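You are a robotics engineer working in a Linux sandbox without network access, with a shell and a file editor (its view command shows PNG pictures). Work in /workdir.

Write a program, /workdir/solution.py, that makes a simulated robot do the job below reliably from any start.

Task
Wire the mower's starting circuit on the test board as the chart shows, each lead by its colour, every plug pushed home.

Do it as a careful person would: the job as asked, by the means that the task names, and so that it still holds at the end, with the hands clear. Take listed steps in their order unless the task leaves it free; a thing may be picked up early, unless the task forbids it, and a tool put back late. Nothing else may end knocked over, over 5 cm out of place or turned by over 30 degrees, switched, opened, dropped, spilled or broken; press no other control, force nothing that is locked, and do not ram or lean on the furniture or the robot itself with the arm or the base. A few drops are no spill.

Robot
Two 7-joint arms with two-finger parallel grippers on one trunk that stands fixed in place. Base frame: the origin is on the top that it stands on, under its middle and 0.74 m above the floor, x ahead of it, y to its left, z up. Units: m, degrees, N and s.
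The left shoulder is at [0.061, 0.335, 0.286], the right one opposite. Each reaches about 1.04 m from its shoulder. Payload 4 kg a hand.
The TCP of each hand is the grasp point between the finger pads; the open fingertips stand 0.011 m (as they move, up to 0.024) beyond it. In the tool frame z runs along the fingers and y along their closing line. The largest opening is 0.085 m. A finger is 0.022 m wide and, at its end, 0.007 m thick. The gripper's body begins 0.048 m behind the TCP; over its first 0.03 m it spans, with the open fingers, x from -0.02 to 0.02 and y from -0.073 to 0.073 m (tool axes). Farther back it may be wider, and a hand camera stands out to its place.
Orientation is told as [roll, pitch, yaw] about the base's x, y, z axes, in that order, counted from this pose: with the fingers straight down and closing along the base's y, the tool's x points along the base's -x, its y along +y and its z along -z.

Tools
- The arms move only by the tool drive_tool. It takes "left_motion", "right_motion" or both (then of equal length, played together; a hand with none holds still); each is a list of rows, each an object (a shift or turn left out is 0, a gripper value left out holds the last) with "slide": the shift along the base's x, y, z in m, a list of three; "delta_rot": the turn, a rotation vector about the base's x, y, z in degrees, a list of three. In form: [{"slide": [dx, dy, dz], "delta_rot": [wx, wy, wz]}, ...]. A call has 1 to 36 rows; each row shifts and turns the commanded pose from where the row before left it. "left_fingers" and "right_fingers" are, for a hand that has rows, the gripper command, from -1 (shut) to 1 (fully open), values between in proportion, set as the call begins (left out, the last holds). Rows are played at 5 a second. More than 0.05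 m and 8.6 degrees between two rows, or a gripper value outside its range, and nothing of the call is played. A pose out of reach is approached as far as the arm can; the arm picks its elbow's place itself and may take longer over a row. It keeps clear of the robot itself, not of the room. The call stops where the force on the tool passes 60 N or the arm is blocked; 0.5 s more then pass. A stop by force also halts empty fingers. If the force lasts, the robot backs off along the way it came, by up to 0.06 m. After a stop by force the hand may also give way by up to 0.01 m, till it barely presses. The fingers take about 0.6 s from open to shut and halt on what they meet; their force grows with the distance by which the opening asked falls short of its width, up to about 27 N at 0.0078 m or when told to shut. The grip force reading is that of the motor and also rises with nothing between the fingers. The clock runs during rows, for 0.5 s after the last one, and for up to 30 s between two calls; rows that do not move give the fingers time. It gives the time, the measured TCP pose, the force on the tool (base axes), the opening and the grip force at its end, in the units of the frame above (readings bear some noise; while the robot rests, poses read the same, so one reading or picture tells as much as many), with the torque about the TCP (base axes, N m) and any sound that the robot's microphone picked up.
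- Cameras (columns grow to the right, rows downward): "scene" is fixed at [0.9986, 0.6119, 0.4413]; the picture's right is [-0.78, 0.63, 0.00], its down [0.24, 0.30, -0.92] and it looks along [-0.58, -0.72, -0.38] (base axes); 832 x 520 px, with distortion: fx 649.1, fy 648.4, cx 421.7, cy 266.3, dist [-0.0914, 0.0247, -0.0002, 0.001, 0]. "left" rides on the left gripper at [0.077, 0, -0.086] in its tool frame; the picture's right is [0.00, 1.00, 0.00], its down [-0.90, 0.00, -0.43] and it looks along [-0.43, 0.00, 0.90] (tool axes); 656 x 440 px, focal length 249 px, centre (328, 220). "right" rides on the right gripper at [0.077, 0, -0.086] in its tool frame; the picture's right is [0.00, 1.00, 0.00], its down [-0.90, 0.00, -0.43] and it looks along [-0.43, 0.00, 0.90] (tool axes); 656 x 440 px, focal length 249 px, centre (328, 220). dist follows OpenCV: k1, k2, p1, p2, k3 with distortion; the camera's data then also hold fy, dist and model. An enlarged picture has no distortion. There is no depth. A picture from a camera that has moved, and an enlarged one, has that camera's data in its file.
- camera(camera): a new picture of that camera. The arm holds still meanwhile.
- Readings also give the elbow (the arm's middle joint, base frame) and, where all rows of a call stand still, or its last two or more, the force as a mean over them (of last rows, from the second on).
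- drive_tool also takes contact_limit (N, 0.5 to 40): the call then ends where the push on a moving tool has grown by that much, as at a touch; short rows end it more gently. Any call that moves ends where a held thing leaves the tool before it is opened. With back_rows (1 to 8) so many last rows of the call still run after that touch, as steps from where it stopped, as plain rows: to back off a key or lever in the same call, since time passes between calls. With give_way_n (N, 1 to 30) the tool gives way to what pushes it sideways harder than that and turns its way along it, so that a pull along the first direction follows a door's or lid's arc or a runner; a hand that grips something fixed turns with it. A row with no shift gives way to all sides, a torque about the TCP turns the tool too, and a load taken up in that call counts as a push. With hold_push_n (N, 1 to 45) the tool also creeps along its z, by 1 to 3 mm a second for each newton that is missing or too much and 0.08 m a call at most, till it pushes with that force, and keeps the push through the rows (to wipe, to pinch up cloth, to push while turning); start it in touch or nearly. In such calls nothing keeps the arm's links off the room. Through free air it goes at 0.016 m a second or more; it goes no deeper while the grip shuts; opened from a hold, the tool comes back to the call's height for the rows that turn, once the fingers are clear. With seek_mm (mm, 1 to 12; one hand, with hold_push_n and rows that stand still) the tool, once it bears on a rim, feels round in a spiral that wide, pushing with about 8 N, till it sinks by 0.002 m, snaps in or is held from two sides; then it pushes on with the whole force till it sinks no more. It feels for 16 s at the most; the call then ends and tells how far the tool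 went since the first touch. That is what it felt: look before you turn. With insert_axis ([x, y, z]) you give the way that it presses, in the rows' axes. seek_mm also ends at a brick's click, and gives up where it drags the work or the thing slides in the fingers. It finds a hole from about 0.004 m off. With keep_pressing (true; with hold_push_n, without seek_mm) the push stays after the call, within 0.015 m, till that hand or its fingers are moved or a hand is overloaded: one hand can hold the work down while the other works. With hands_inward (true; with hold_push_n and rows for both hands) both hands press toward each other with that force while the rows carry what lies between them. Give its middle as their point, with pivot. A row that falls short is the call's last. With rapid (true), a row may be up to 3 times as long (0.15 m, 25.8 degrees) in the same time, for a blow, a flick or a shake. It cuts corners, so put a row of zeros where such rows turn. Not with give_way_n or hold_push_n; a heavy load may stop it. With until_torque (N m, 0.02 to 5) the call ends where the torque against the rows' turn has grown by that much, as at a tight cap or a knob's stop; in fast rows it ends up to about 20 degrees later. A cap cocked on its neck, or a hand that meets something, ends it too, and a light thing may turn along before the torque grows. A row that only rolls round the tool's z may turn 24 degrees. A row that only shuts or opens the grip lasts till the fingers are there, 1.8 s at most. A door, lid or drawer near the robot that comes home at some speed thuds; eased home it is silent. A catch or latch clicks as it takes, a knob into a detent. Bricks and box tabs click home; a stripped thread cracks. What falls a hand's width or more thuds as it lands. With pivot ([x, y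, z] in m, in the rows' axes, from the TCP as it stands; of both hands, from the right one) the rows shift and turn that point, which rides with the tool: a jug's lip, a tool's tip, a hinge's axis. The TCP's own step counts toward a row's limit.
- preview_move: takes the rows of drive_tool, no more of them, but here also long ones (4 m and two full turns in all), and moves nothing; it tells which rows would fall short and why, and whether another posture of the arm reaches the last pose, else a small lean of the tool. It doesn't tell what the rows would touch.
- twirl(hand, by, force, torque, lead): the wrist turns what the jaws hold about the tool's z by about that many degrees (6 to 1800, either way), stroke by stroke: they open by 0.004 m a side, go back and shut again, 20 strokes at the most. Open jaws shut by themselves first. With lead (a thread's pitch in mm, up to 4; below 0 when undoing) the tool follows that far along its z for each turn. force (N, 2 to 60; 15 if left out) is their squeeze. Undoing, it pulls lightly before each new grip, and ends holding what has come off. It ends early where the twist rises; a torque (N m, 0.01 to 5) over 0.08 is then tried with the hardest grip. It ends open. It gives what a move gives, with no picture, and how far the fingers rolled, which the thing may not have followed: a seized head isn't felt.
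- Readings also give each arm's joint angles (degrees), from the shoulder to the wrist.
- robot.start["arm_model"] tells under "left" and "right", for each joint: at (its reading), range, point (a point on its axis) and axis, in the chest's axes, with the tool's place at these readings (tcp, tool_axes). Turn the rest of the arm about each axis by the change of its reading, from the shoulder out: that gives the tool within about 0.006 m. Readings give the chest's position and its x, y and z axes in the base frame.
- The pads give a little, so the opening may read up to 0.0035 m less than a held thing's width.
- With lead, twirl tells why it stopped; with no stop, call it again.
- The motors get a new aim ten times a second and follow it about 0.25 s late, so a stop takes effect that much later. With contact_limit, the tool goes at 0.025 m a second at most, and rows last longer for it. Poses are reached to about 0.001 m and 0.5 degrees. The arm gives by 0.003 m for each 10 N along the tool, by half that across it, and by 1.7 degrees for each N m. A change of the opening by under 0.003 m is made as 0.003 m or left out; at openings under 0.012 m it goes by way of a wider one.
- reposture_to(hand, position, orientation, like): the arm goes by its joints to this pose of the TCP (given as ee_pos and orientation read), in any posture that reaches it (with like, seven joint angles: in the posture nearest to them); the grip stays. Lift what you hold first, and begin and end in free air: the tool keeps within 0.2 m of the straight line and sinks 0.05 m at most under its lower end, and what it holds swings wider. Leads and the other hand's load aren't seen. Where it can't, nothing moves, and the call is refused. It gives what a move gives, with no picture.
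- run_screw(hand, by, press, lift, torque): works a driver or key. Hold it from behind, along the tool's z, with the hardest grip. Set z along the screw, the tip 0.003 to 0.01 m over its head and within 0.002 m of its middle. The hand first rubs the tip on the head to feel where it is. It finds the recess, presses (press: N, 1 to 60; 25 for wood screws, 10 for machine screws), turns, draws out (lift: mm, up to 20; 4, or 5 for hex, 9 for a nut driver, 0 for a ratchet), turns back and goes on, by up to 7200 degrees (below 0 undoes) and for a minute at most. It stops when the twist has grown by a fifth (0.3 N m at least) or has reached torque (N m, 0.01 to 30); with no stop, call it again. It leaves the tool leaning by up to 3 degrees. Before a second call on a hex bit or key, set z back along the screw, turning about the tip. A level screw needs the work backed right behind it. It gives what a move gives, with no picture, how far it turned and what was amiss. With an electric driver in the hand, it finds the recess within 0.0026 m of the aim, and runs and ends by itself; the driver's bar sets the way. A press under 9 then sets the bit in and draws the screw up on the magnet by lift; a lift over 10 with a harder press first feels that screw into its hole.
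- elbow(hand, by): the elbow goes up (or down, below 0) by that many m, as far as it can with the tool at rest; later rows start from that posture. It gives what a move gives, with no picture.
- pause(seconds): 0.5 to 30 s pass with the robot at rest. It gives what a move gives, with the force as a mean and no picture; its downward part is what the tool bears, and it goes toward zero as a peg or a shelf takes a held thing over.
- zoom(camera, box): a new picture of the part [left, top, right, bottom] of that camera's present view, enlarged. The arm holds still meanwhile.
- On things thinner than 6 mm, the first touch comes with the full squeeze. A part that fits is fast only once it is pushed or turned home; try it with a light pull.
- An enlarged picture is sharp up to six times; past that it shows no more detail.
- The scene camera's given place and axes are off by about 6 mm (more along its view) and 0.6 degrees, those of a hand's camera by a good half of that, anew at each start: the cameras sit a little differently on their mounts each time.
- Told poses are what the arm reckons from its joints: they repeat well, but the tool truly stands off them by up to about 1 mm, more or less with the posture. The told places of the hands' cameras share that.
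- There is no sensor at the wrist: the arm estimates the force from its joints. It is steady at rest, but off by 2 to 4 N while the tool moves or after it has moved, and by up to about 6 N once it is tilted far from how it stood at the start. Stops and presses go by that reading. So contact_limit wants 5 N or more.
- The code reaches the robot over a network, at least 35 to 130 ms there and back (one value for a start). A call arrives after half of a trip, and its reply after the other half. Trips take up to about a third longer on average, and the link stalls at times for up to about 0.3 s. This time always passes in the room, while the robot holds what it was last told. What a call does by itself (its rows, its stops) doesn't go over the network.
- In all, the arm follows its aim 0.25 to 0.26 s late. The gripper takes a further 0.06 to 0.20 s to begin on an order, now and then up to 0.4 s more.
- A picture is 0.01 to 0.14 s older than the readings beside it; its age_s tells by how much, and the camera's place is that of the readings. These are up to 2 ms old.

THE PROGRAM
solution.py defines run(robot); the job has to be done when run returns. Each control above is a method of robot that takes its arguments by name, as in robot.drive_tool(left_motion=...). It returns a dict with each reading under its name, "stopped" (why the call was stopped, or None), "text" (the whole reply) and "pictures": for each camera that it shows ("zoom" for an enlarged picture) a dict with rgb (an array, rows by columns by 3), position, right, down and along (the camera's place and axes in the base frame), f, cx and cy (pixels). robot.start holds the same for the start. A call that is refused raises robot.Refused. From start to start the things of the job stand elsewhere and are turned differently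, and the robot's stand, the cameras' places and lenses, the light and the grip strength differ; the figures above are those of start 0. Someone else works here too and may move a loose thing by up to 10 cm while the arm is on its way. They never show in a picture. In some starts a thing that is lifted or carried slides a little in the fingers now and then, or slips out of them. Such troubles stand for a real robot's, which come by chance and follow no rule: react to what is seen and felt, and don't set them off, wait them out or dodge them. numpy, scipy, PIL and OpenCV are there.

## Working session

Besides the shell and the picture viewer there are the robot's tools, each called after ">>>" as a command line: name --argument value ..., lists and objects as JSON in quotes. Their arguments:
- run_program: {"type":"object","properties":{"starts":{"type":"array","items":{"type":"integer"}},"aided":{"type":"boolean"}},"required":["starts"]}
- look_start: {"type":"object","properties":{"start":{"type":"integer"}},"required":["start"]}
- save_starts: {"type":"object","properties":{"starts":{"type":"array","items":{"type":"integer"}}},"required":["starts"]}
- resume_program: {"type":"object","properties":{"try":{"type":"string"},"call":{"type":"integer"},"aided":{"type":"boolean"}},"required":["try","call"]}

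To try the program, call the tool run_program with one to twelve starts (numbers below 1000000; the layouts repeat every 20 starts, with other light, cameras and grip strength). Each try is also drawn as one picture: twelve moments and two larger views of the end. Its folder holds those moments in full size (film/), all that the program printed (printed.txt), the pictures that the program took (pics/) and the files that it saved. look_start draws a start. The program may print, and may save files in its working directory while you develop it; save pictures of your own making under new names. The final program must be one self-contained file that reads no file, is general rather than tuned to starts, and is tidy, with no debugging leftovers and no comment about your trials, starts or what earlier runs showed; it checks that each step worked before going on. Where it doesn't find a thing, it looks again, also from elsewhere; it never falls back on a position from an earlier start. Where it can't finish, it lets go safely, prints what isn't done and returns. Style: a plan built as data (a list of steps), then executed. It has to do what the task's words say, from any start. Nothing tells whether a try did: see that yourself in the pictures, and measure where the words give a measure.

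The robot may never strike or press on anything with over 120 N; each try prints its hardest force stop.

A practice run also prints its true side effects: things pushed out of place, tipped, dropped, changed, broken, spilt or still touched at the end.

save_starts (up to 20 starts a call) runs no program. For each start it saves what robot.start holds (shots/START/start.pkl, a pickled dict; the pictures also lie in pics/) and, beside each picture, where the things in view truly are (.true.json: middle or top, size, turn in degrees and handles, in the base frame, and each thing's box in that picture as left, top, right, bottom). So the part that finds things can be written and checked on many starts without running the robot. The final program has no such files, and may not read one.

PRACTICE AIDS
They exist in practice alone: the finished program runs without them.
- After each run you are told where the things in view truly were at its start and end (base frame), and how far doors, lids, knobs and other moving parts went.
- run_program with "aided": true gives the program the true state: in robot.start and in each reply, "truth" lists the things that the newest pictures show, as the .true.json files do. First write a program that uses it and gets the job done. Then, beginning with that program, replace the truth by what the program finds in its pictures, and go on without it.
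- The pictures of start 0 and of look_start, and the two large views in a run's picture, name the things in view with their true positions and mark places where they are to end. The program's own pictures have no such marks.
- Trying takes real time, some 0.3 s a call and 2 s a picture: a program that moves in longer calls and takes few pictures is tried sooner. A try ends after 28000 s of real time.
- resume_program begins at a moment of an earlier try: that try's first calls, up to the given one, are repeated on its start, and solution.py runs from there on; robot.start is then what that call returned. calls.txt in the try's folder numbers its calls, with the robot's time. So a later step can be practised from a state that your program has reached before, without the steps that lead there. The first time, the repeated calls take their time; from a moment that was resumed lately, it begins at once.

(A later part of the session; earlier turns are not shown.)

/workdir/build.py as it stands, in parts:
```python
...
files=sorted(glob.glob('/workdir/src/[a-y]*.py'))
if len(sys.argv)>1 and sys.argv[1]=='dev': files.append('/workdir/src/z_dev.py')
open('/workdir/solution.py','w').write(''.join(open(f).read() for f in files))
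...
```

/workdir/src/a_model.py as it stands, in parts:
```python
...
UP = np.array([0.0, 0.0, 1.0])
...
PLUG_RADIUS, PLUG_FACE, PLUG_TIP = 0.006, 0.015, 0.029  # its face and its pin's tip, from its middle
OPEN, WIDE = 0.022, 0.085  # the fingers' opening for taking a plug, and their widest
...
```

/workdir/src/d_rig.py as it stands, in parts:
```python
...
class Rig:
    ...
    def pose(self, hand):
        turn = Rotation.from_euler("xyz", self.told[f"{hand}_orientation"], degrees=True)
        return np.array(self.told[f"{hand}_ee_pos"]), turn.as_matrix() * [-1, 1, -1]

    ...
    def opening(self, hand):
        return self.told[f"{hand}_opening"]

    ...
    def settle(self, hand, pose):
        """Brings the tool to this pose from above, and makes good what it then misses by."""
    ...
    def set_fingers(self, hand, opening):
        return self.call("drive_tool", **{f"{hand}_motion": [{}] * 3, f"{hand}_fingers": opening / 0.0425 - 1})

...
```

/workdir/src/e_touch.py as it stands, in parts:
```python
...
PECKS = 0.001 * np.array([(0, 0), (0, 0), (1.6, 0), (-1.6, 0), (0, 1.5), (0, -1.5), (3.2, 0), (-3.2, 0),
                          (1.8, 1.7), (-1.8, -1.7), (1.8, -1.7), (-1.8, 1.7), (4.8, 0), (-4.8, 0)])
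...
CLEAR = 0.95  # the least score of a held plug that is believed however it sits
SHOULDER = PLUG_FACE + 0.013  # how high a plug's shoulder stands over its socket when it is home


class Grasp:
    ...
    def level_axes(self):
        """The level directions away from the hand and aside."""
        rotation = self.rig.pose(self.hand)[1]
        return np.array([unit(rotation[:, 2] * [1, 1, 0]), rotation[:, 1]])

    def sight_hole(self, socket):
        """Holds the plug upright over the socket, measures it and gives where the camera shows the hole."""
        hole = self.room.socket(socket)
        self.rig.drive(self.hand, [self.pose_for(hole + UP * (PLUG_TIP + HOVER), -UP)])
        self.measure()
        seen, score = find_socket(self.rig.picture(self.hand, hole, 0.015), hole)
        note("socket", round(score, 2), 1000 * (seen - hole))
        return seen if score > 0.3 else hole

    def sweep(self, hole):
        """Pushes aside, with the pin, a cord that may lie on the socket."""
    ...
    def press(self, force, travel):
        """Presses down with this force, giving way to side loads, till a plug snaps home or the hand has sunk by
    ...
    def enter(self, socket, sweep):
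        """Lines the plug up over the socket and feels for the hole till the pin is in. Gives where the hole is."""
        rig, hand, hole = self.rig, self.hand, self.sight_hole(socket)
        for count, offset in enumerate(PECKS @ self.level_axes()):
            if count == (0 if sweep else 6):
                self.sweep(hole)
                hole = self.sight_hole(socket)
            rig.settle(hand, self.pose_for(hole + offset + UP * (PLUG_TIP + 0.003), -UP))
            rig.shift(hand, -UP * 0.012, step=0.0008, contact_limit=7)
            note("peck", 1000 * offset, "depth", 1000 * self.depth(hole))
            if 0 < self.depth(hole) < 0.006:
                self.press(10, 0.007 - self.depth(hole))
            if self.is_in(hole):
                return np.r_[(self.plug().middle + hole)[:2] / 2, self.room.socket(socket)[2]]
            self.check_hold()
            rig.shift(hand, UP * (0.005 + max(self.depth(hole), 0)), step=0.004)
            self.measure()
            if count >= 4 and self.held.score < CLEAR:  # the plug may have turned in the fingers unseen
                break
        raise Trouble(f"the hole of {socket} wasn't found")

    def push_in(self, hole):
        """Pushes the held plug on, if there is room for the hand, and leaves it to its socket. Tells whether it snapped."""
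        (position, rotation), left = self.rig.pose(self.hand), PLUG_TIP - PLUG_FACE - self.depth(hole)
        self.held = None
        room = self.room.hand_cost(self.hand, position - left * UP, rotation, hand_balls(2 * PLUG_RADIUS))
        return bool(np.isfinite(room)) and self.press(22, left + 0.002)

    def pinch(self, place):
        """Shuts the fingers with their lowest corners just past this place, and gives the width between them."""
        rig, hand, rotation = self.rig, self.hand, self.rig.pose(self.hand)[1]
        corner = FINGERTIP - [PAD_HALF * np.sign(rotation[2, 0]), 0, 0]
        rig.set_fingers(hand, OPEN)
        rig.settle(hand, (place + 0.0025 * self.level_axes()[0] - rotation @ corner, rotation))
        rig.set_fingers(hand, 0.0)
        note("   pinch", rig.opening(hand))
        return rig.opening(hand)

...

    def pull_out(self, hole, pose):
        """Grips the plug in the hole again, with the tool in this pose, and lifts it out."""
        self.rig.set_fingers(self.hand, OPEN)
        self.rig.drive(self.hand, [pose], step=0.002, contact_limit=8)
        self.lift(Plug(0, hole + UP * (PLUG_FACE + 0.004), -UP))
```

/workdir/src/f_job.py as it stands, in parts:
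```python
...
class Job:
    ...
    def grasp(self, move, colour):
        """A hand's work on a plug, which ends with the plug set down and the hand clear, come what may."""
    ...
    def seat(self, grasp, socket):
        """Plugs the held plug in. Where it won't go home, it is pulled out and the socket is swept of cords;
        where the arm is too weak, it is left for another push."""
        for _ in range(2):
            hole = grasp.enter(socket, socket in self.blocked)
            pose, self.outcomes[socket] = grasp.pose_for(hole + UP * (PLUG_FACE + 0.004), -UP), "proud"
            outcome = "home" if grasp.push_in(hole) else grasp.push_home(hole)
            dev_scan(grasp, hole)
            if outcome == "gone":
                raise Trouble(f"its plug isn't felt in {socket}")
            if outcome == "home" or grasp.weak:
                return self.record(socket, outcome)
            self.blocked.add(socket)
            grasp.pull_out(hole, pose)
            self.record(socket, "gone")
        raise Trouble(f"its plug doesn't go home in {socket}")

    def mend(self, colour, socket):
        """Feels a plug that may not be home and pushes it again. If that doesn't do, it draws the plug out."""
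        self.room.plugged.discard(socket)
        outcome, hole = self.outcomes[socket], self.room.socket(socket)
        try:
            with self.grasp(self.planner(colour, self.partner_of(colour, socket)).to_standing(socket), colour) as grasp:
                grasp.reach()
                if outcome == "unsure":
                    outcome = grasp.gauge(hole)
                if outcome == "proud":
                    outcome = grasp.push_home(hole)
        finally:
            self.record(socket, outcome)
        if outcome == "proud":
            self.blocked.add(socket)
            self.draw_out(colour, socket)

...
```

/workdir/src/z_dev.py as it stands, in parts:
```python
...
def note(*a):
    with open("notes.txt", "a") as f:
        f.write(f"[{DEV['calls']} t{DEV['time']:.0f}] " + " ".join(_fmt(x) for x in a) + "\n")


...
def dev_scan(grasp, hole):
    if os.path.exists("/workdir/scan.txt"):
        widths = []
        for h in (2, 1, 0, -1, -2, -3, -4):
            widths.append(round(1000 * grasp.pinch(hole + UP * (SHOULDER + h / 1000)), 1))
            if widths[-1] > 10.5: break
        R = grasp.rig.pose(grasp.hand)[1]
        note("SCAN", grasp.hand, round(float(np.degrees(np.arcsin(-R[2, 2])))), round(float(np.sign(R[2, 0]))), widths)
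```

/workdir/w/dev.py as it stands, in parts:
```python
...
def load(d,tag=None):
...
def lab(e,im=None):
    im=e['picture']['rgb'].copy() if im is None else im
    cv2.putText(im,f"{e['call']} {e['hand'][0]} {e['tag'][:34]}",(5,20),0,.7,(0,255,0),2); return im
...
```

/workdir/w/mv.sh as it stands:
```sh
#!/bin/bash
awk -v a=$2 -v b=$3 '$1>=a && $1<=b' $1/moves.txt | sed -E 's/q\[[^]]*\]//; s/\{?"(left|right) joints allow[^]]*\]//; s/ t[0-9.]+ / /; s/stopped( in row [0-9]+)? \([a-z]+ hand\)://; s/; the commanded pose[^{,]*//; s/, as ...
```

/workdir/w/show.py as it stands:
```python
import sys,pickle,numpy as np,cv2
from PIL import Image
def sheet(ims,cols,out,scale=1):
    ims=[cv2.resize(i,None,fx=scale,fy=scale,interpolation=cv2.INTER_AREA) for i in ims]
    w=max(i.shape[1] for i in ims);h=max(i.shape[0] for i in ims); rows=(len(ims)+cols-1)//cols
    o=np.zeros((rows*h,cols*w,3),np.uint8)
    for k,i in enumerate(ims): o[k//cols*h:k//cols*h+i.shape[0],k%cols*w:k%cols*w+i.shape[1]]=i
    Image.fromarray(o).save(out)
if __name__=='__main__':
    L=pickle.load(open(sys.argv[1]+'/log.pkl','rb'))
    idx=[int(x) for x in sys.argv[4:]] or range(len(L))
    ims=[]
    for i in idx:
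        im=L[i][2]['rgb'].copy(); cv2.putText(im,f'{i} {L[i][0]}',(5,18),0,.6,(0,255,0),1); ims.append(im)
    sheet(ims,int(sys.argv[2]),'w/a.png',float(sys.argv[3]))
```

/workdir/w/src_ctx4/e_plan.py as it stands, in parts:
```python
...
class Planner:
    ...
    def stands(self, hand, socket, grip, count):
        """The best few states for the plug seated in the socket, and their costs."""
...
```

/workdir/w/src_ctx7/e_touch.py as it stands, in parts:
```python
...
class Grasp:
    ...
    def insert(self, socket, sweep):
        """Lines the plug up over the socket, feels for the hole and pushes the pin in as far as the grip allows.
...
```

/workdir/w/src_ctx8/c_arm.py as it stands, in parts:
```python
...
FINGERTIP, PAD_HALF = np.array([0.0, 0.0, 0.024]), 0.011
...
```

View /workdir/w/a.png

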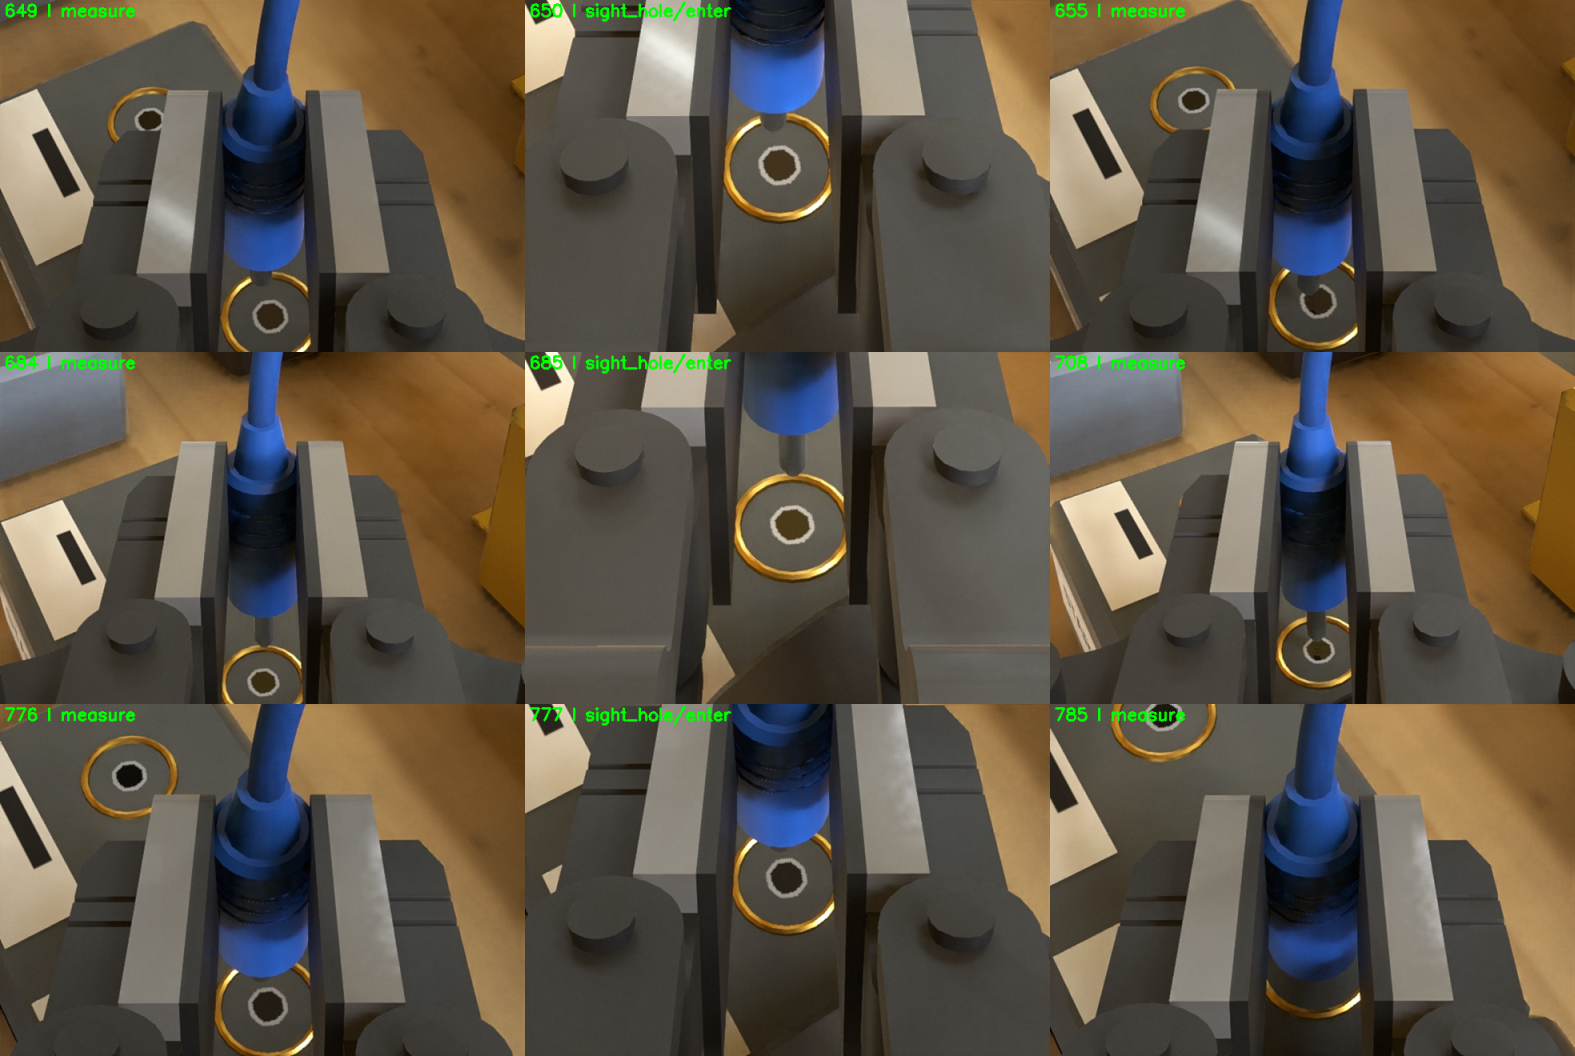

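```bash
cd /workdir; awk '{c=substr($1,2)+0} c>=648 && c<=830' runs/025_start414/notes.txt | grep -E "load|settle|peck|pinch|pressed" | cut -c1-150 | head -70; w/mv.sh runs/025_start414 664 730 110
```

```text
[652 t1134]    settle mm [ 0.1507 -0.3264  0.0793]
[653 t1137] peck [0. 0. 0.] depth -1.39
[656 t1140]    settle mm [0.2927 0.0117 0.0476]
[657 t1142] peck [0. 0. 0.] depth -0.5557
[661 t1146]    settle mm [ 0.0123 -0.5131 -0.2934]
[662 t1150] peck [-0.7948 -1.3886  0.    ] depth -1.085
[667 t1154]    settle mm [ 0.2083 -0.3968 -0.7116]
[668 t1157] peck [0.7948 1.3886 0.    ] depth -0.3244
[671 t1159]    settle mm [ 0.1335 -0.1674  0.2487]
[672 t1162] peck [-1.3015  0.7458 -0.0019] depth -0.2296
[676 t1166]    settle mm [0.1706 0.2654 0.3864]
[677 t1169] peck [ 1.3015 -0.7458  0.0019] depth -0.7339
[687 t1183]    settle mm [ 0.2506 -0.0858  0.4134]
[688 t1186] peck [-1.5896 -2.7773  0.    ] depth -1.415
[693 t1190]    settle mm [-0.6388  0.5773  0.7703]
[694 t1193] peck [1.5896 2.7773 0.    ] depth -1.584
[697 t1196]    settle mm [-0.3088 -0.2299 -0.4356]
[698 t1198] peck [-2.3691 -0.717  -0.0022] depth -1.541
[701 t1201]    settle mm [ 0.2491 -0.1656 -0.0023]
[702 t1205] peck [2.3691 0.717  0.0022] depth 3.015
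[702 t1205]       load [0. 0. 0.] [0. 0. 0.] 0.0116
[703 t1207]       load [-0.4  3.   5.5] [ 0.2  0.  -2.3] 0.0116
[704 t1209]       load [-1.8  5.  10.9] [ 0.2  0.  -2.4] 0.0116
[705 t1211]       load [-0.1  0.   9.7] [ 0.2  0.1 -2.4] 0.0116
[706 t1213]    pressed 10 - [-0.9 -0.7 -0.8]
[711 t1218]    settle mm [ 0.3144 -0.2884 -0.3246]
[712 t1221] peck [ 0.5808 -2.4074  0.0022] depth -1.554
[715 t1224]    settle mm [ 0.1758 -0.3321  0.1119]
[716 t1226] peck [-0.5808  2.4074 -0.0022] depth -1.218
[721 t1231]    settle mm [-0.3795  0.5123 -0.1739]
[722 t1234] peck [-2.3844 -4.1659  0.    ] depth -1.507
[725 t1237]    settle mm [ 0.4364 -0.3267 -0.1356]
[726 t1239] peck [2.3844 4.1659 0.    ] depth -1.311
[780 t1321]    settle mm [-0.1101 -0.7718  0.1532]
[781 t1324] peck [0. 0. 0.] depth 3.088
[781 t1324]       load [0. 0. 0.] [0. 0. 0.] 0.0116
[782 t1327]       load [-0.8  1.5  5.9] [-0.2 -1.1 -2.6] 0.0119
[783 t1329]       load [-0.4  0.4  5.8] [-0.4 -0.8 -5.8] 0.0116
[784 t1331]    pressed 10 - [-1.5  0.9 -0.5]
[788 t1336]    settle mm [ 0.3806  0.3306 -0.3012]
[789 t1337]    pinch 0.0082
[789 t1337]       load [0. 0. 0.] [0. 0. 0.] 0.0082
[790 t1340]       load [-0.7  2.7  9.6] [ 0.5 -1.2 -0.6] 0.0082
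[791 t1342]       load [-0.4  3.6 17.2] [ 1.2 -2.2 -0.9] 0.0075
[792 t1345]       load [-0.4  6.5 25.8] [ 1.4 -2.3 -1.1] 0.0075
[793 t1347]       load [-0.2  5.5 30.9] [ 1.4 -2.2 -1.3] 0.0075
[794 t1349]       load [-0.1  3.1 31.3] [ 1.4 -2.  -1.4] 0.0075
[795 t1355]    pressed 32 - [0.1 1.8 1.7]
[797 t1357]    settle mm [ 0.4151 -0.1748 -0.2464]
[798 t1359]    pinch 0.0075
[798 t1359]       load [0. 0. 0.] [0. 0. 0.] 0.0075
[799 t1361]       load [-0.3  2.3  9.1] [ 0.2 -1.3 -0.1] 0.0075
[800 t1364]       load [-0.9  3.5 17.7] [ 0.8 -2.  -0.6] 0.0075
[801 t1367]       load [-1.8  6.2 26.2] [ 0.9 -2.4 -0.9] 0.0075
[802 t1369]       load [-1.8  6.4 34.4] [ 0.5 -2.6 -1.4] 0.0075
[804 t1374]    pressed 42 - [-0.5  5.2  1.1]
[807 t1377]    settle mm [ 0.1474 -0.2277  0.4516]
[808 t1379]    pinch 0.0119
[820 t1413]    settle mm [0.1907 0.007  0.2154]
[821 t1414]    pinch 0.0075
[821 t1414]       load [0. 0. 0.] [0. 0. 0.] 0.0075
[822 t1416]       load [-2.3  1.   9.7] [ 0.4 -0.6 -6.2] 0.0075
[823 t1418]    pressed 32 snap [-1.8  0.7  0.6]
[825 t1421]    settle mm [-0.1006  0.007   0.3154]
[826 t1422]    pinch 0.0024
665 drive left [0.2785, -0.4286, 0.0954] [-0.1, 74.8, 59.7] F[-1.1, 0.1, 2.1] op 0.0116 34.4    }
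666 drive left [0.2777, -0.4278, 0.0964] [0.7, 75.2, 60.5] F[-0.2, 0.4, 1.9] op 0.0116 34.3    }
667 drive left [0.2783, -0.4286, 0.0949] [0.7, 75.2, 60.6] F[0.2, 0.6, 1.8] op 0.0116 34.7    }
668 drive left [0.2778, -0.4287, 0.0928] [0.0, 75.4, 60.2] F[-0.6, 1.7, 3.6] op 0.0116 34.6    the force on th
669 drive left [0.2781, -0.4285, 0.0982] [-0.9, 74.8, 59.2] F[-0.3, 0.8, 0.9] op 0.0116 34.9    }
671 drive left [0.2758, -0.4289, 0.0955] [0.9, 75.8, 61.0] F[-1.8, 1.8, 1.9] op 0.0116 35.0    }
672 drive left [0.2756, -0.4291, 0.0922] [0.7, 76.3, 60.7] F[-0.4, 1.9, 1.9] op 0.0116 34.7    the force on th
673 drive left [0.2766, -0.4287, 0.098] [-0.2, 75.8, 59.8] F[-0.2, 1.8, -0.2] op 0.0116 34.4    }
675 drive left [0.278, -0.4308, 0.0941] [0.6, 77.4, 60.6] F[-0.3, 2.3, 1.3] op 0.0116 34.6    }
676 drive left [0.2788, -0.4299, 0.095] [-0.5, 78.1, 59.5] F[-1.0, 1.3, 0.7] op 0.0116 34.7    }
677 drive left [0.2782, -0.4297, 0.092] [-0.7, 78.6, 59.2] F[-0.7, 1.6, 2.4] op 0.0116 34.8    the force on th
678 drive left [0.2788, -0.4296, 0.0974] [0.4, 77.9, 60.3] F[0.2, 0.0, 0.4] op 0.0116 34.7    }
680 drive left [0.2769, -0.4297, 0.0914] [0.0, 79.6, 60.1] F[0.2, -0.3, 2.6] op 0.0116 35.0    }
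681 drive left [0.2703, -0.4419, 0.0921] [-0.1, 79.9, 59.8] F[1.8, 0.7, 1.3] op 0.0116 34.8    }
682 drive left [0.2707, -0.4412, 0.1039] [-0.2, 79.8, 59.7] F[1.5, 0.6, 0.8] op 0.0116 34.9    }
683 drive left [0.2763, -0.428, 0.1019] [-0.2, 79.9, 59.8] F[1.2, -1.1, 2.2] op 0.0116 34.6    }
686 drive left [0.2756, -0.4315, 0.0934] [-0.2, 79.9, 59.8] F[1.4, 0.9, 2.2] op 0.0116 34.9    }
687 drive left [0.2749, -0.4307, 0.0936] [-0.2, 79.9, 59.7] F[1.3, 0.5, 2.6] op 0.0116 34.8    }
688 drive left [0.2741, -0.4311, 0.0914] [-0.6, 80.4, 59.2] F[1.4, 0.8, 3.8] op 0.0116 35.2    the force on th
689 drive left [0.2745, -0.4305, 0.096] [0.6, 79.7, 60.4] F[1.7, 1.4, 1.4] op 0.0116 34.4    }
691 drive left [0.2777, -0.4254, 0.0931] [-1.0, 81.3, 58.8] F[0.4, 0.3, 3.5] op 0.0116 34.7    }
692 drive left [0.2776, -0.4257, 0.0918] [-0.9, 81.3, 58.9] F[-0.2, 0.5, 3.6] op 0.0116 35.0    }
693 drive left [0.277, -0.4248, 0.0931] [2.0, 81.0, 61.8] F[-0.6, 0.8, 3.0] op 0.0116 35.0    }
694 drive left [0.277, -0.4254, 0.0908] [1.8, 81.5, 61.4] F[-0.5, 0.3, 4.4] op 0.0116 35.3    the force on the
695 drive left [0.2775, -0.4245, 0.096] [0.2, 81.0, 60.4] F[-0.1, 0.1, 1.0] op 0.0116 35.4    }
697 drive left [0.2732, -0.4288, 0.0916] [0.9, 82.4, 61.0] F[0.8, 1.4, 2.3] op 0.0116 34.5    }
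698 drive left [0.2736, -0.4292, 0.0905] [0.7, 82.8, 60.8] F[0.4, 1.1, 3.7] op 0.0116 34.9    the force on the
699 drive left [0.2735, -0.4286, 0.0953] [0.5, 82.8, 60.6] F[0.5, 0.7, 1.4] op 0.0116 34.6    }
701 drive left [0.2787, -0.4272, 0.0921] [0.8, 82.8, 60.9] F[0.0, 0.8, 1.6] op 0.0116 35.0    }
702 drive left [0.2776, -0.4276, 0.086] [-0.7, 82.9, 59.2] F[-1.9, 1.3, 3.6] op 0.0116 35.2    the force on th
703 drive left [0.2778, -0.4276, 0.0837] [1.5, 82.5, 61.2] F[-2.3, 4.3, 9.1] op 0.0116 34.4    }
704 drive left [0.2778, -0.4276, 0.0836] [1.4, 82.7, 61.1] F[-3.7, 6.3, 14.5] op 0.0116 34.7    }
705 drive left [0.2778, -0.4275, 0.0836] [0.9, 82.8, 60.6] F[-2.0, 1.3, 13.3] op 0.0116 34.2    }
706 drive left [0.2779, -0.4274, 0.0838] [1.8, 82.3, 61.6] F[-2.8, 0.6, 2.8] op 0.0116 35.2    }
707 drive left [0.2785, -0.4273, 0.0943] [1.1, 82.2, 61.0] F[-1.9, 0.9, 1.1] op 0.0116 35.3    }
709 drive left [0.2774, -0.4305, 0.0927] [0.1, 80.7, 60.0] F[-1.1, 0.9, 1.9] op 0.0116 35.0    }
710 drive left [0.2766, -0.4294, 0.0928] [0.0, 80.7, 59.9] F[-0.5, 0.6, 1.7] op 0.0116 34.9    }
711 drive left [0.2773, -0.4304, 0.0927] [-1.4, 80.2, 58.5] F[-0.6, 1.0, 0.8] op 0.0116 35.5    }
712 drive left [0.2773, -0.431, 0.0915] [-1.6, 80.6, 58.2] F[-0.8, 0.8, 3.0] op 0.0116 35.0    the force on th
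713 drive left [0.2769, -0.4299, 0.0963] [-0.3, 79.9, 59.5] F[-0.3, 0.7, 0.6] op 0.0116 34.3    }
715 drive left [0.276, -0.4253, 0.093] [0.3, 81.3, 60.0] F[-0.6, 0.2, 1.1] op 0.0116 35.1    }
716 drive left [0.2758, -0.4253, 0.0909] [0.1, 81.8, 59.8] F[-0.5, -0.2, 2.6] op 0.0116 35.3    the force on t
717 drive left [0.2758, -0.4251, 0.0957] [0.5, 81.6, 60.7] F[-0.6, 0.2, 0.6] op 0.0116 34.9    }
719 drive left [0.2741, -0.4322, 0.0917] [0.7, 81.7, 60.9] F[-0.2, 0.5, 3.1] op 0.0116 34.8    }
720 drive left [0.2741, -0.4322, 0.0936] [0.3, 81.6, 60.4] F[-0.2, 0.4, 1.9] op 0.0116 34.5    }
721 drive left [0.2735, -0.4313, 0.0923] [-1.1, 82.3, 59.1] F[-0.5, 0.1, 2.2] op 0.0116 35.2    }
722 drive left [0.2737, -0.4315, 0.0906] [-2.2, 82.8, 57.8] F[-0.2, 0.1, 3.5] op 0.0116 34.5    the force on t
723 drive left [0.2734, -0.4312, 0.0951] [-0.4, 82.1, 59.6] F[-0.5, -0.8, 0.8] op 0.0116 35.1    }
725 drive left [0.2791, -0.4237, 0.0922] [0.0, 82.1, 60.0] F[-1.7, -0.3, 2.5] op 0.0116 34.7    }
726 drive left [0.2789, -0.4239, 0.0906] [-0.6, 82.5, 59.4] F[-1.4, -0.2, 3.5] op 0.0116 34.7    the force on 
727 drive left [0.279, -0.4236, 0.0953] [-0.6, 82.4, 59.3] F[-0.2, 0.8, 1.3] op 0.0116 34.9    }
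729 drive left [0.2784, -0.4235, 0.1156] [-0.9, 82.4, 59.0] F[-1.1, 0.3, 1.1] op 0.0116 35.0    }
730 repos left [0.2769, -0.4292, 0.1236] [0.5, 67.0, 60.4] F[-0.7, -0.3, 0.3] op 0.0116 35.5  [ 1. -0.  3.  0.
```

```bash
cd /workdir; grep -h "inspect " runs/02[345]_*/notes.txt | grep -v "==" | sed -E 's/^\[[0-9]+ t[0-9]+\] inspect //' | python3 -c "
import sys,re,numpy as np
rows=[]
for l in sys.stdin:
    m=re.match(r'(\w+ \S+) (\S+) \[(.*?)\] socket (\S+) true (.*)',l)
    if not m: continue
    d=np.array(m[3].split(),float); t=m[5]
    if 'None' in t: continue
    t=np.array(t.strip('[] \n').split(),float)
    rows.append((m[1],float(m[2]),d[2],t[2]))
import collections
for n in sorted(set(r[0] for r in rows)):
    print(n,' '.join(f'{r[2]-r[3]:.1f}'+('' if r[1]>.45 else '?')+(f'(T{r[3]:.0f})' if r[3] else '') for r in rows if r[0]==n))
"
```

```text
battery + 0.1 2.3 -1.4 0.7 -0.8 -0.1 -0.5 1.5 1.5 0.4 -0.2(T4) -0.1 0.1 1.2 1.1 -0.3
battery - -1.2? 0.5? -0.5? -0.7 0.8 -1.0 84.9?(T-85) 84.5?(T-85) 83.2?(T-85) -0.5 -0.1? -0.9? -1.6? -1.3 0.5 -0.3 -0.9 0.1 0.5 1.0? 0.0? -1.3? -0.4
motor + 0.4 2.2 793.1?(T-797) 795.1?(T-797) 795.1?(T-797) 3.5 0.5 0.2 -0.2 4.9 2.4 3.0 1.5 1.4 3.2 1.7 5.6? 0.6
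motor - -3.9 -3.7(T4) -0.5? -0.2 -0.8 -1.0(T1) -1.5 -3.7 -4.0(T4) 1.3 0.6 0.1 0.3 2.3 1.1 0.1
solenoid COIL -0.6 0.6 -0.6 -0.2 -1.4 -1.3 -1.0 -0.5(T1) 0.8 1.0 0.6 0.2 -0.3 2.3 -0.2(T1) -0.9(T1)
solenoid IN -0.4 0.4 -0.8 0.0 0.2 0.0 -0.2 0.2 0.5 0.3 0.9 0.2 0.1 2.5 0.3 -10.9?
solenoid OUT -0.4 0.1 0.2 -0.6 -0.8(T1) -1.1(T1) 0.1 0.1 0.1 0.7 -0.2 2.8 0.3 -0.2
switch START 0.3 2.5 -0.4 1.1 -0.6 0.7 0.2 -0.3 2.5 0.9 0.1 -0.1 -0.3(T1) 1.0 1.6 0.2
```

```bash
cd /workdir; grep -h " socket 0\.[0-9]* \[" runs/02[345]_*/notes.txt | awk '{print $4}' | sort -n | uniq -c | tr '\n' ' '; echo; grep -H " socket 0\.[0-6][0-9]* \[" runs/02[345]_*/notes.txt | cut -c1-120; awk '{c=substr($1,2)+0} c>=345 && c<=400' runs/025_start414/notes.txt | grep -E "socket|held" | cut -c1-150
```

```text
      1 0.32       1 0.38       2 0.4       1 0.42       2 0.43       1 0.44       2 0.45       2 0.48       2 0.52       1 0.53       1 0.55       1 0.57       1 0.58       4 0.6       2 0.61       3 0.62       6 0.63       1 0.64       2 0.65       9 0.66       4 0.67       7 0.68       4 0.69       5 0.7       5 0.71       3 0.72       2 0.73       6 0.75       1 0.76       5 0.77       2 0.78       3 0.79       3 0.8       5 0.81       4 0.82       5 0.83       1 0.84       4 0.85       1 0.86       1 0.87       1 0.89 
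runs/023_start400/notes.txt:[104 t206] socket 0.48 [ 0.2948  0.0826 -0.0791]
runs/023_start400/notes.txt:[155 t296] socket 0.63 [-0.5622 -0.6344  0.4142]
runs/023_start400/notes.txt:[309 t554] socket 0.63 [0.169  0.7739 0.1122]
runs/023_start400/notes.txt:[361 t634] socket 0.61 [ 0.4493  0.2123 -0.0553]
runs/023_start400/notes.txt:[469 t820] socket 0.62 [ 0.8195  0.2908 -0.2092]
runs/023_start401/notes.txt:[106 t208] socket 0.45 [-0.7683  0.1464  0.1957]
runs/023_start401/notes.txt:[151 t282] socket 0.6 [ 0.9191 -0.523  -0.1083]
runs/023_start401/notes.txt:[310 t547] socket 0.45 [-0.8393  0.1541  0.3031]
runs/023_start401/notes.txt:[440 t749] socket 0.43 [ 0.325  -0.2699 -0.0393]
runs/023_start402/notes.txt:[137 t259] socket 0.61 [-0.1837 -0.5615  0.2468]
runs/023_start402/notes.txt:[346 t596] socket 0.4 [0.9215 0.8852 0.2593]
runs/023_start403/notes.txt:[111 t203] socket 0.44 [ 0.2375  0.5854 -0.0294]
runs/023_start403/notes.txt:[165 t289] socket 0.58 [ 0.5054 -1.0923  0.1773]
runs/023_start403/notes.txt:[307 t532] socket 0.53 [-0.2284  0.8126  0.1325]
runs/023_start403/notes.txt:[356 t606] socket 0.55 [0.0766 0.7866 0.1594]
runs/023_start403/notes.txt:[439 t731] socket 0.63 [-0.6284  0.6874  0.3641]
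runs/023_start407/notes.txt:[156 t294] socket 0.66 [-0.1064 -0.8409  0.4143]
runs/023_start407/notes.txt:[251 t449] socket 0.68 [ 0.6491  0.4099 -0.2464]
runs/023_start407/notes.txt:[326 t576] socket 0.66 [ 0.488   0.4677 -0.2513]
runs/023_start408/notes.txt:[143 t276] socket 0.66 [ 0.5546 -0.5006  0.1478]
runs/023_start409/notes.txt:[97 t189] socket 0.63 [-0.2852 -0.0489  0.0792]
runs/023_start409/notes.txt:[189 t340] socket 0.68 [ 0.2895 -0.9777 -0.0183]
runs/023_start409/notes.txt:[311 t527] socket 0.69 [ 0.8216 -0.2035 -0.1538]
runs/023_start409/notes.txt:[394 t663] socket 0.68 [ 0.1722  0.1211 -0.0754]
runs/023_start409/notes.txt:[782 t1298] socket 0.67 [ 0.2809 -0.038  -0.0984]
runs/023_start412/notes.txt:[113 t221] socket 0.43 [0.0502 0.211  0.0542]
runs/023_start412/notes.txt:[165 t297] socket 0.6 [ 0.1197 -0.0742 -0.0131]
runs/023_start412/notes.txt:[255 t445] socket 0.68 [-0.529  -0.18    0.2403]
runs/023_start412/notes.txt:[303 t519] socket 0.4 [-0.0974  0.0156  0.0164]
runs/023_start412/notes.txt:[459 t795] socket 0.65 [ 0.6196 -0.0001 -0.1269]
runs/023_start412/notes.txt:[548 t936] socket 0.67 [-0.1896 -0.0246  0.0586]
runs/024_start401/notes.txt:[440 t750] socket 0.38 [ 0.4111 -0.1617 -0.0693]
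runs/025_start413/notes.txt:[100 t192] socket 0.62 [0.4062 0.0073 0.0702]
runs/025_start413/notes.txt:[168 t289] socket 0.64 [ 0.2043 -1.6237  0.8378]
runs/025_start413/notes.txt:[300 t501] socket 0.69 [-0.0616  0.0924  0.0876]
runs/025_start413/notes.txt:[375 t618] socket 0.63 [ 0.1373  0.6936 -0.0106]
runs/025_start413/notes.txt:[471 t785] socket 0.62 [0.3406 0.5315 0.0383]
runs/025_start413/notes.txt:[613 t1015] socket 0.68 [0.175  0.4787 0.0162]
runs/025_start414/notes.txt:[215 t414] socket 0.67 [-0.1079 -0.2322  0.1201]
runs/025_start414/notes.txt:[366 t663] socket 0.42 [-0.181  -0.1108  0.0705]
runs/025_start414/notes.txt:[427 t763] socket 0.68 [-0.0892  0.6005  0.0374]
runs/025_start414/notes.txt:[524 t924] socket 0.66 [-0.1886 -0.0358  0.0561]
runs/025_start414/notes.txt:[1117 t1943] socket 0.32 [ 0.2084  0.4764 -0.1401]
runs/025_start415/notes.txt:[181 t311] socket 0.69 [-0.2505 -0.4879  0.3304]
runs/025_start415/notes.txt:[355 t606] socket 0.66 [-0.0343  0.3978 -0.0239]
runs/025_start415/notes.txt:[548 t961] socket 0.69 [ 0.0855 -0.2811  0.0606]
runs/025_start416/notes.txt:[107 t212] socket 0.65 [-0.2987  0.2506  0.219 ]
runs/025_start416/notes.txt:[164 t304] socket 0.6 [ 0.2256 -0.9393  0.2772]
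runs/025_start416/notes.txt:[296 t507] socket 0.66 [ 0.0602 -0.4781  0.2405]
runs/025_start418/notes.txt:[123 t233] socket 0.66 [0.0912 1.2859 0.2609]
runs/025_start418/notes.txt:[177 t318] socket 0.57 [-0.3967 -0.9994  0.3793]
runs/025_start418/notes.txt:[304 t514] socket 0.67 [-1.3143  0.8774 -0.053 ]
runs/025_start418/notes.txt:[366 t609] socket 0.6 [-0.9476 -0.3037  0.3158]
runs/025_start418/notes.txt:[431 t705] socket 0.52 [-0.2334 -0.656   0.1877]
runs/025_start419/notes.txt:[113 t222] socket 0.66 [-0.5184 -0.222   0.1482]
runs/025_start419/notes.txt:[194 t342] socket 0.63 [-0.0722 -1.2255  0.6504]
runs/025_start419/notes.txt:[346 t628] socket 0.52 [ 0.1274  0.0612 -0.0048]
runs/025_start419/notes.txt:[408 t736] socket 0.66 [-0.5286 -0.1794  0.2418]
runs/025_start419/notes.txt:[526 t919] socket 0.48 [-0.769  -0.3977  0.2247]
runs/025_start419/notes.txt:[587 t1014] socket 0.68 [ 0.1275 -0.5802  0.0846]
[356 t651]    held 1.33 err(along,y,w) [ 0.2 -0.3 -0. ] tilt 90.0 true tilt 90 yaw 76.0 z 0.046
[365 t663]    held 1.32 err(along,y,w) [-0.7  0.1 -0. ] tilt 0.5 true tilt 1 yaw 103.0 z 0.135
[366 t663] socket 0.42 [-0.181  -0.1108  0.0705]
[369 t669]    held 1.33 err(along,y,w) [-2.1  0.5  0.7] tilt 0.4 true tilt 0 yaw 102.0 z 0.115
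```

```bash
cd /workdir; python3 - <<'E'
import sys; sys.path.insert(0,'w')
from dev import *
ims=[]
for d,cs in (('runs/025_start414',(366,369,398)),('runs/023_start401',(440,)),('runs/024_start401',(440,)),('runs/025_start419',(346,526)),('runs/025_start418',(431,)),('runs/023_start412',(303,))):
    ims+=[lab(e) for e in load(d) if e['call'] in cs]
sheet(ims,3,'w/a.png',0.8)
E
```

```text
(no output)
```

View /workdir/w/a.png

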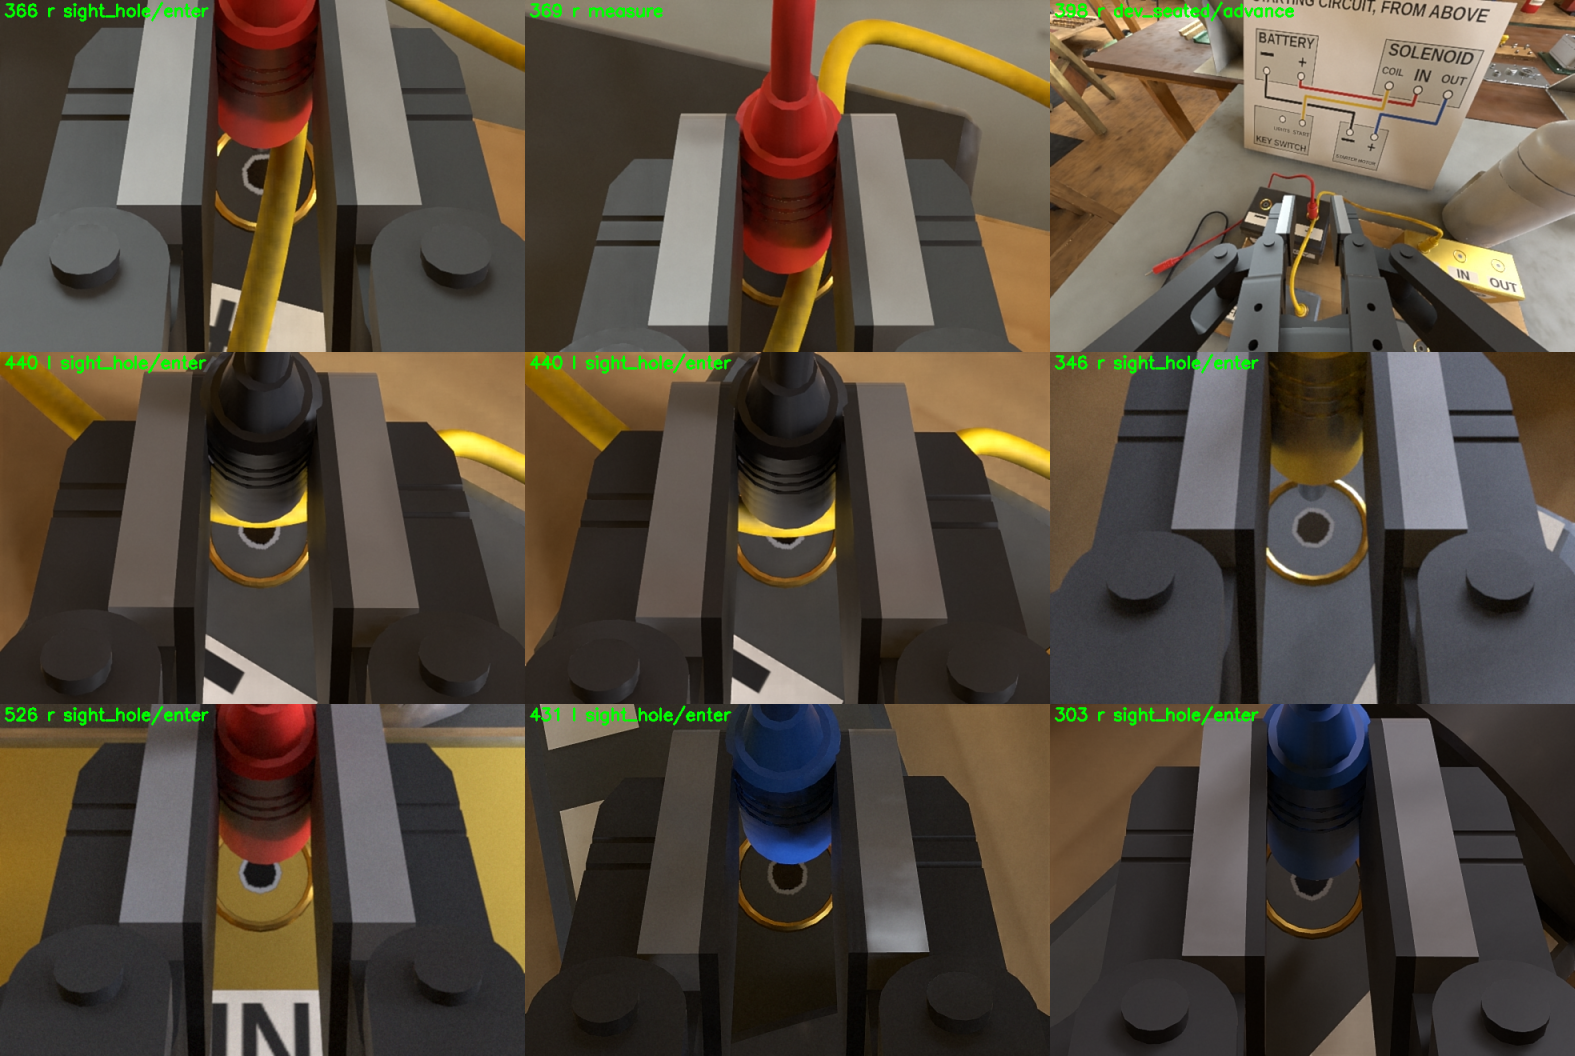

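```bash
cd /workdir; cp -r src w/src_ctx9; python3 - <<'E'
import re
p='src/e_touch.py'; s=open(p).read()
old=s[s.index('    def pinch(self, place):'):s.index('    def pull_out(')]
new='''    def pinch(self, hole, height):
        """Shuts the fingers on the plug in the hole, down to this height over where its shoulder is when it is home.
        Gives the width between them."""
        rig, hand, rotation = self.rig, self.hand, self.rig.pose(self.hand)[1]
        corner = FINGERTIP - [PAD_HALF * np.sign(rotation[2, 0]), 0, 0]
        place = hole + UP * (SHOULDER + height + 0.0036 * rotation[2, 2])  # the pads end short of the fingertips
        rig.set_fingers(hand, OPEN)
        rig.settle(hand, (place + 0.0025 * self.level_axes()[0] - rotation @ corner, rotation))
        rig.set_fingers(hand, 0.0)
        note("   pinch", rig.opening(hand))
        return rig.opening(hand)

    def gauge(self, hole):
        """Feels, just over where its shoulder should be, how a plug stands in the hole: "home", "proud" or "gone"."""
        width = self.pinch(hole, 0.0012)
        if width > BODY:
            return "proud"
        return "home" if width > NECK or self.pinch(hole, -0.005) > BODY else "gone"

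    def push_home(self, hole, snapped):
        """Pushes the plug that stands in the hole by its neck, till it has snapped and feels home. Tells how it stands."""
        outcome = self.gauge(hole) if snapped else "proud"
        for force in (32, 42):
            if outcome == "proud" and not self.weak:
                if self.pinch(hole, 0.0075) < NECK or self.press(force, 0.009) or snapped:
                    return self.gauge(hole)
        return outcome

'''
s=s.replace(old,new)
s=s.replace('''SHOULDER = PLUG_FACE + 0.013  # how high a plug's shoulder stands over its socket when it is home
''','''SHOULDER = PLUG_FACE + 0.013  # how high a plug's shoulder stands over its socket when it is home
NECK, BODY = 0.005, 0.0095  # the least openings of fingers that are shut on a plug's neck and on its body
''')
s=s.replace('''        """Holds the plug upright over the socket, measures it and gives where the camera shows the hole."""''',
'''        """Holds the plug upright over the socket and measures it. Gives where the camera shows the hole, and how well."""''')
s=s.replace("        return seen if score > 0.3 else hole\n","        return seen if score > 0.3 else hole, score\n")
s=s.replace('''        rig, hand, hole = self.rig, self.hand, self.sight_hole(socket)
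        for count, offset in enumerate(PECKS @ self.level_axes()):
            if count == (0 if sweep else 6):
                self.sweep(hole)
                hole = self.sight_hole(socket)
''','''        rig, hand, (hole, score) = self.rig, self.hand, self.sight_hole(socket)
        for count, offset in enumerate(PECKS @ self.level_axes()):
            if count == (0 if sweep or score < 0.47 else 6):
                self.sweep(hole)
                hole = self.sight_hole(socket)[0]
''')
open(p,'w').write(s)
p='src/f_job.py'; s=open(p).read()
s=s.replace('''outcome = "home" if grasp.push_in(hole) else grasp.push_home(hole)''','''outcome = grasp.push_home(hole, grasp.push_in(hole))''')
s=s.replace('''                if outcome == "unsure":
                    outcome = grasp.gauge(hole)
                if outcome == "proud":
                    outcome = grasp.push_home(hole)
''','''                outcome = grasp.push_home(hole, outcome == "unsure")
''')
open(p,'w').write(s)
p='src/z_dev.py'; s=open(p).read()
s=s.replace("grasp.pinch(hole + UP * (SHOULDER + h / 1000))","grasp.pinch(hole, h / 1000)").replace("for h in (2, 1, 0, -1, -2, -3, -4)","for h in (1.2, .2, -.8, -1.8, -2.8)")
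open(p,'w').write(s)
E
grep -n "weak" src/*.py; ls runs/025_start414/state_*; mv exp.py w/exp_spin.py; python3 build.py dev
```

```text
src/e_plan.py:189:                costs += 2 * (states[:, 5] - 55 * DEG) ** 2 + 10 * max(reach - 0.7, 0)  # a stretched arm pushes weakly
src/e_touch.py:23:        self.weak = False  # whether the arm has given out in pushing
src/e_touch.py:247:                aim, self.weak = rig.pose(hand)[0], True
src/e_touch.py:304:            if outcome == "proud" and not self.weak:
src/f_job.py:296:        where the arm is too weak, it is left for another push."""
src/f_job.py:304:            if outcome == "home" or grasp.weak:
runs/025_start414/state_0.pkl
runs/025_start414/state_102.pkl
runs/025_start414/state_1050.pkl
runs/025_start414/state_1057.pkl
runs/025_start414/state_1222.pkl
runs/025_start414/state_13.pkl
runs/025_start414/state_167.pkl
runs/025_start414/state_189.pkl
runs/025_start414/state_2.pkl
runs/025_start414/state_251.pkl
runs/025_start414/state_277.pkl
runs/025_start414/state_289.pkl
runs/025_start414/state_30.pkl
runs/025_start414/state_339.pkl
runs/025_start414/state_398.pkl
runs/025_start414/state_44.pkl
runs/025_start414/state_467.pkl
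runs/025_start414/state_570.pkl
runs/025_start414/state_595.pkl
runs/025_start414/state_601.pkl
runs/025_start414/state_625.pkl
runs/025_start414/state_71.pkl
runs/025_start414/state_746.pkl
runs/025_start414/state_756.pkl
runs/025_start414/state_811.pkl
runs/025_start414/state_828.pkl
runs/025_start414/state_844.pkl
runs/025_start414/state_866.pkl
runs/025_start414/state_892.pkl
runs/025_start414/state_9.pkl
runs/025_start414/state_929.pkl
runs/025_start414/state_995.pkl
```

```bash
cd /workdir; echo /workdir/runs/025_start414/state_339.pkl > resume.txt; touch scan.txt; grep -n "^33[89]\|^340" runs/025_start414/calls.txt | cut -c1-150
```

```text
338:338 622.4 s drive_tool
339:339 622.5 s camera
340:340 627.2 s reposture_to
```

>>> resume_program --try "025_start414" --call 339 --aided true

```text
start 414: the program ran to its end; ended at 1729 s after 653 calls; force stops 0; side effects: none; picture: runs/028_start414/film.png
truly, at the start (base frame, m): red lead middle [0.158, -0.863, 0.003]; red plug middle [0.272, -0.915, 0.006], turned 77.0 degrees; red plug middle [0.283, -0.868, 0.006], turned 77.0 degrees; blue lead middle [0.098, -0.168, 0.003]; blue plug middle [0.204, -0.163, 0.006], turned 106.0 degrees; blue plug middle [0.19, -0.117, 0.006], turned 106.0 degrees; black lead middle [0.246, -0.781, 0.003]; black plug middle [0.368, -0.806, 0.006], turned 89.0 degrees; black plug middle [0.369, -0.758, 0.006], turned 89.0 degrees; yellow lead middle [0.246, -0.144, 0.003]; yellow plug middle [0.364, -0.123, 0.006], turned 112.0 degrees; yellow plug middle [0.347, -0.078, 0.006], turned 112.0 degrees; rusty rewind spring middle [0.332, 0.09, 0.006], turned 90.0 degrees; yellow scrap tray middle [0.142, 0.06, 0.014], turned 90.0 degrees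; wiring chart middle [-0.098, -0.599, 0.133], turned 88.0 degrees; rope reel middle [0.212, 0.21, 0.014], turned 90.0 degrees
truly, at the end (base frame, m): red lead middle [0.112, -0.503, 0.125]; red plug middle [0.161, -0.601, 0.109], turned 73.0 degrees; red plug middle [0.156, -0.4, 0.083], turned -157.0 degrees; blue lead middle [0.182, -0.438, 0.123]; blue plug middle [0.266, -0.447, 0.063], turned 101.0 degrees; blue plug middle [0.156, -0.354, 0.083], turned 51.0 degrees; black lead middle [0.225, -0.628, 0.121]; black plug middle [0.266, -0.493, 0.063], turned 18.0 degrees; black plug middle [0.161, -0.669, 0.109], turned 123.0 degrees; yellow lead middle [0.168, -0.56, 0.105]; yellow plug middle [0.266, -0.588, 0.063], turned -42.0 degrees; yellow plug middle [0.156, -0.446, 0.083], turned -172.0 degrees
All four leads are wired as the chart shows.
plugged 8 doubted {} failures [1, 1, 1, 0]
```

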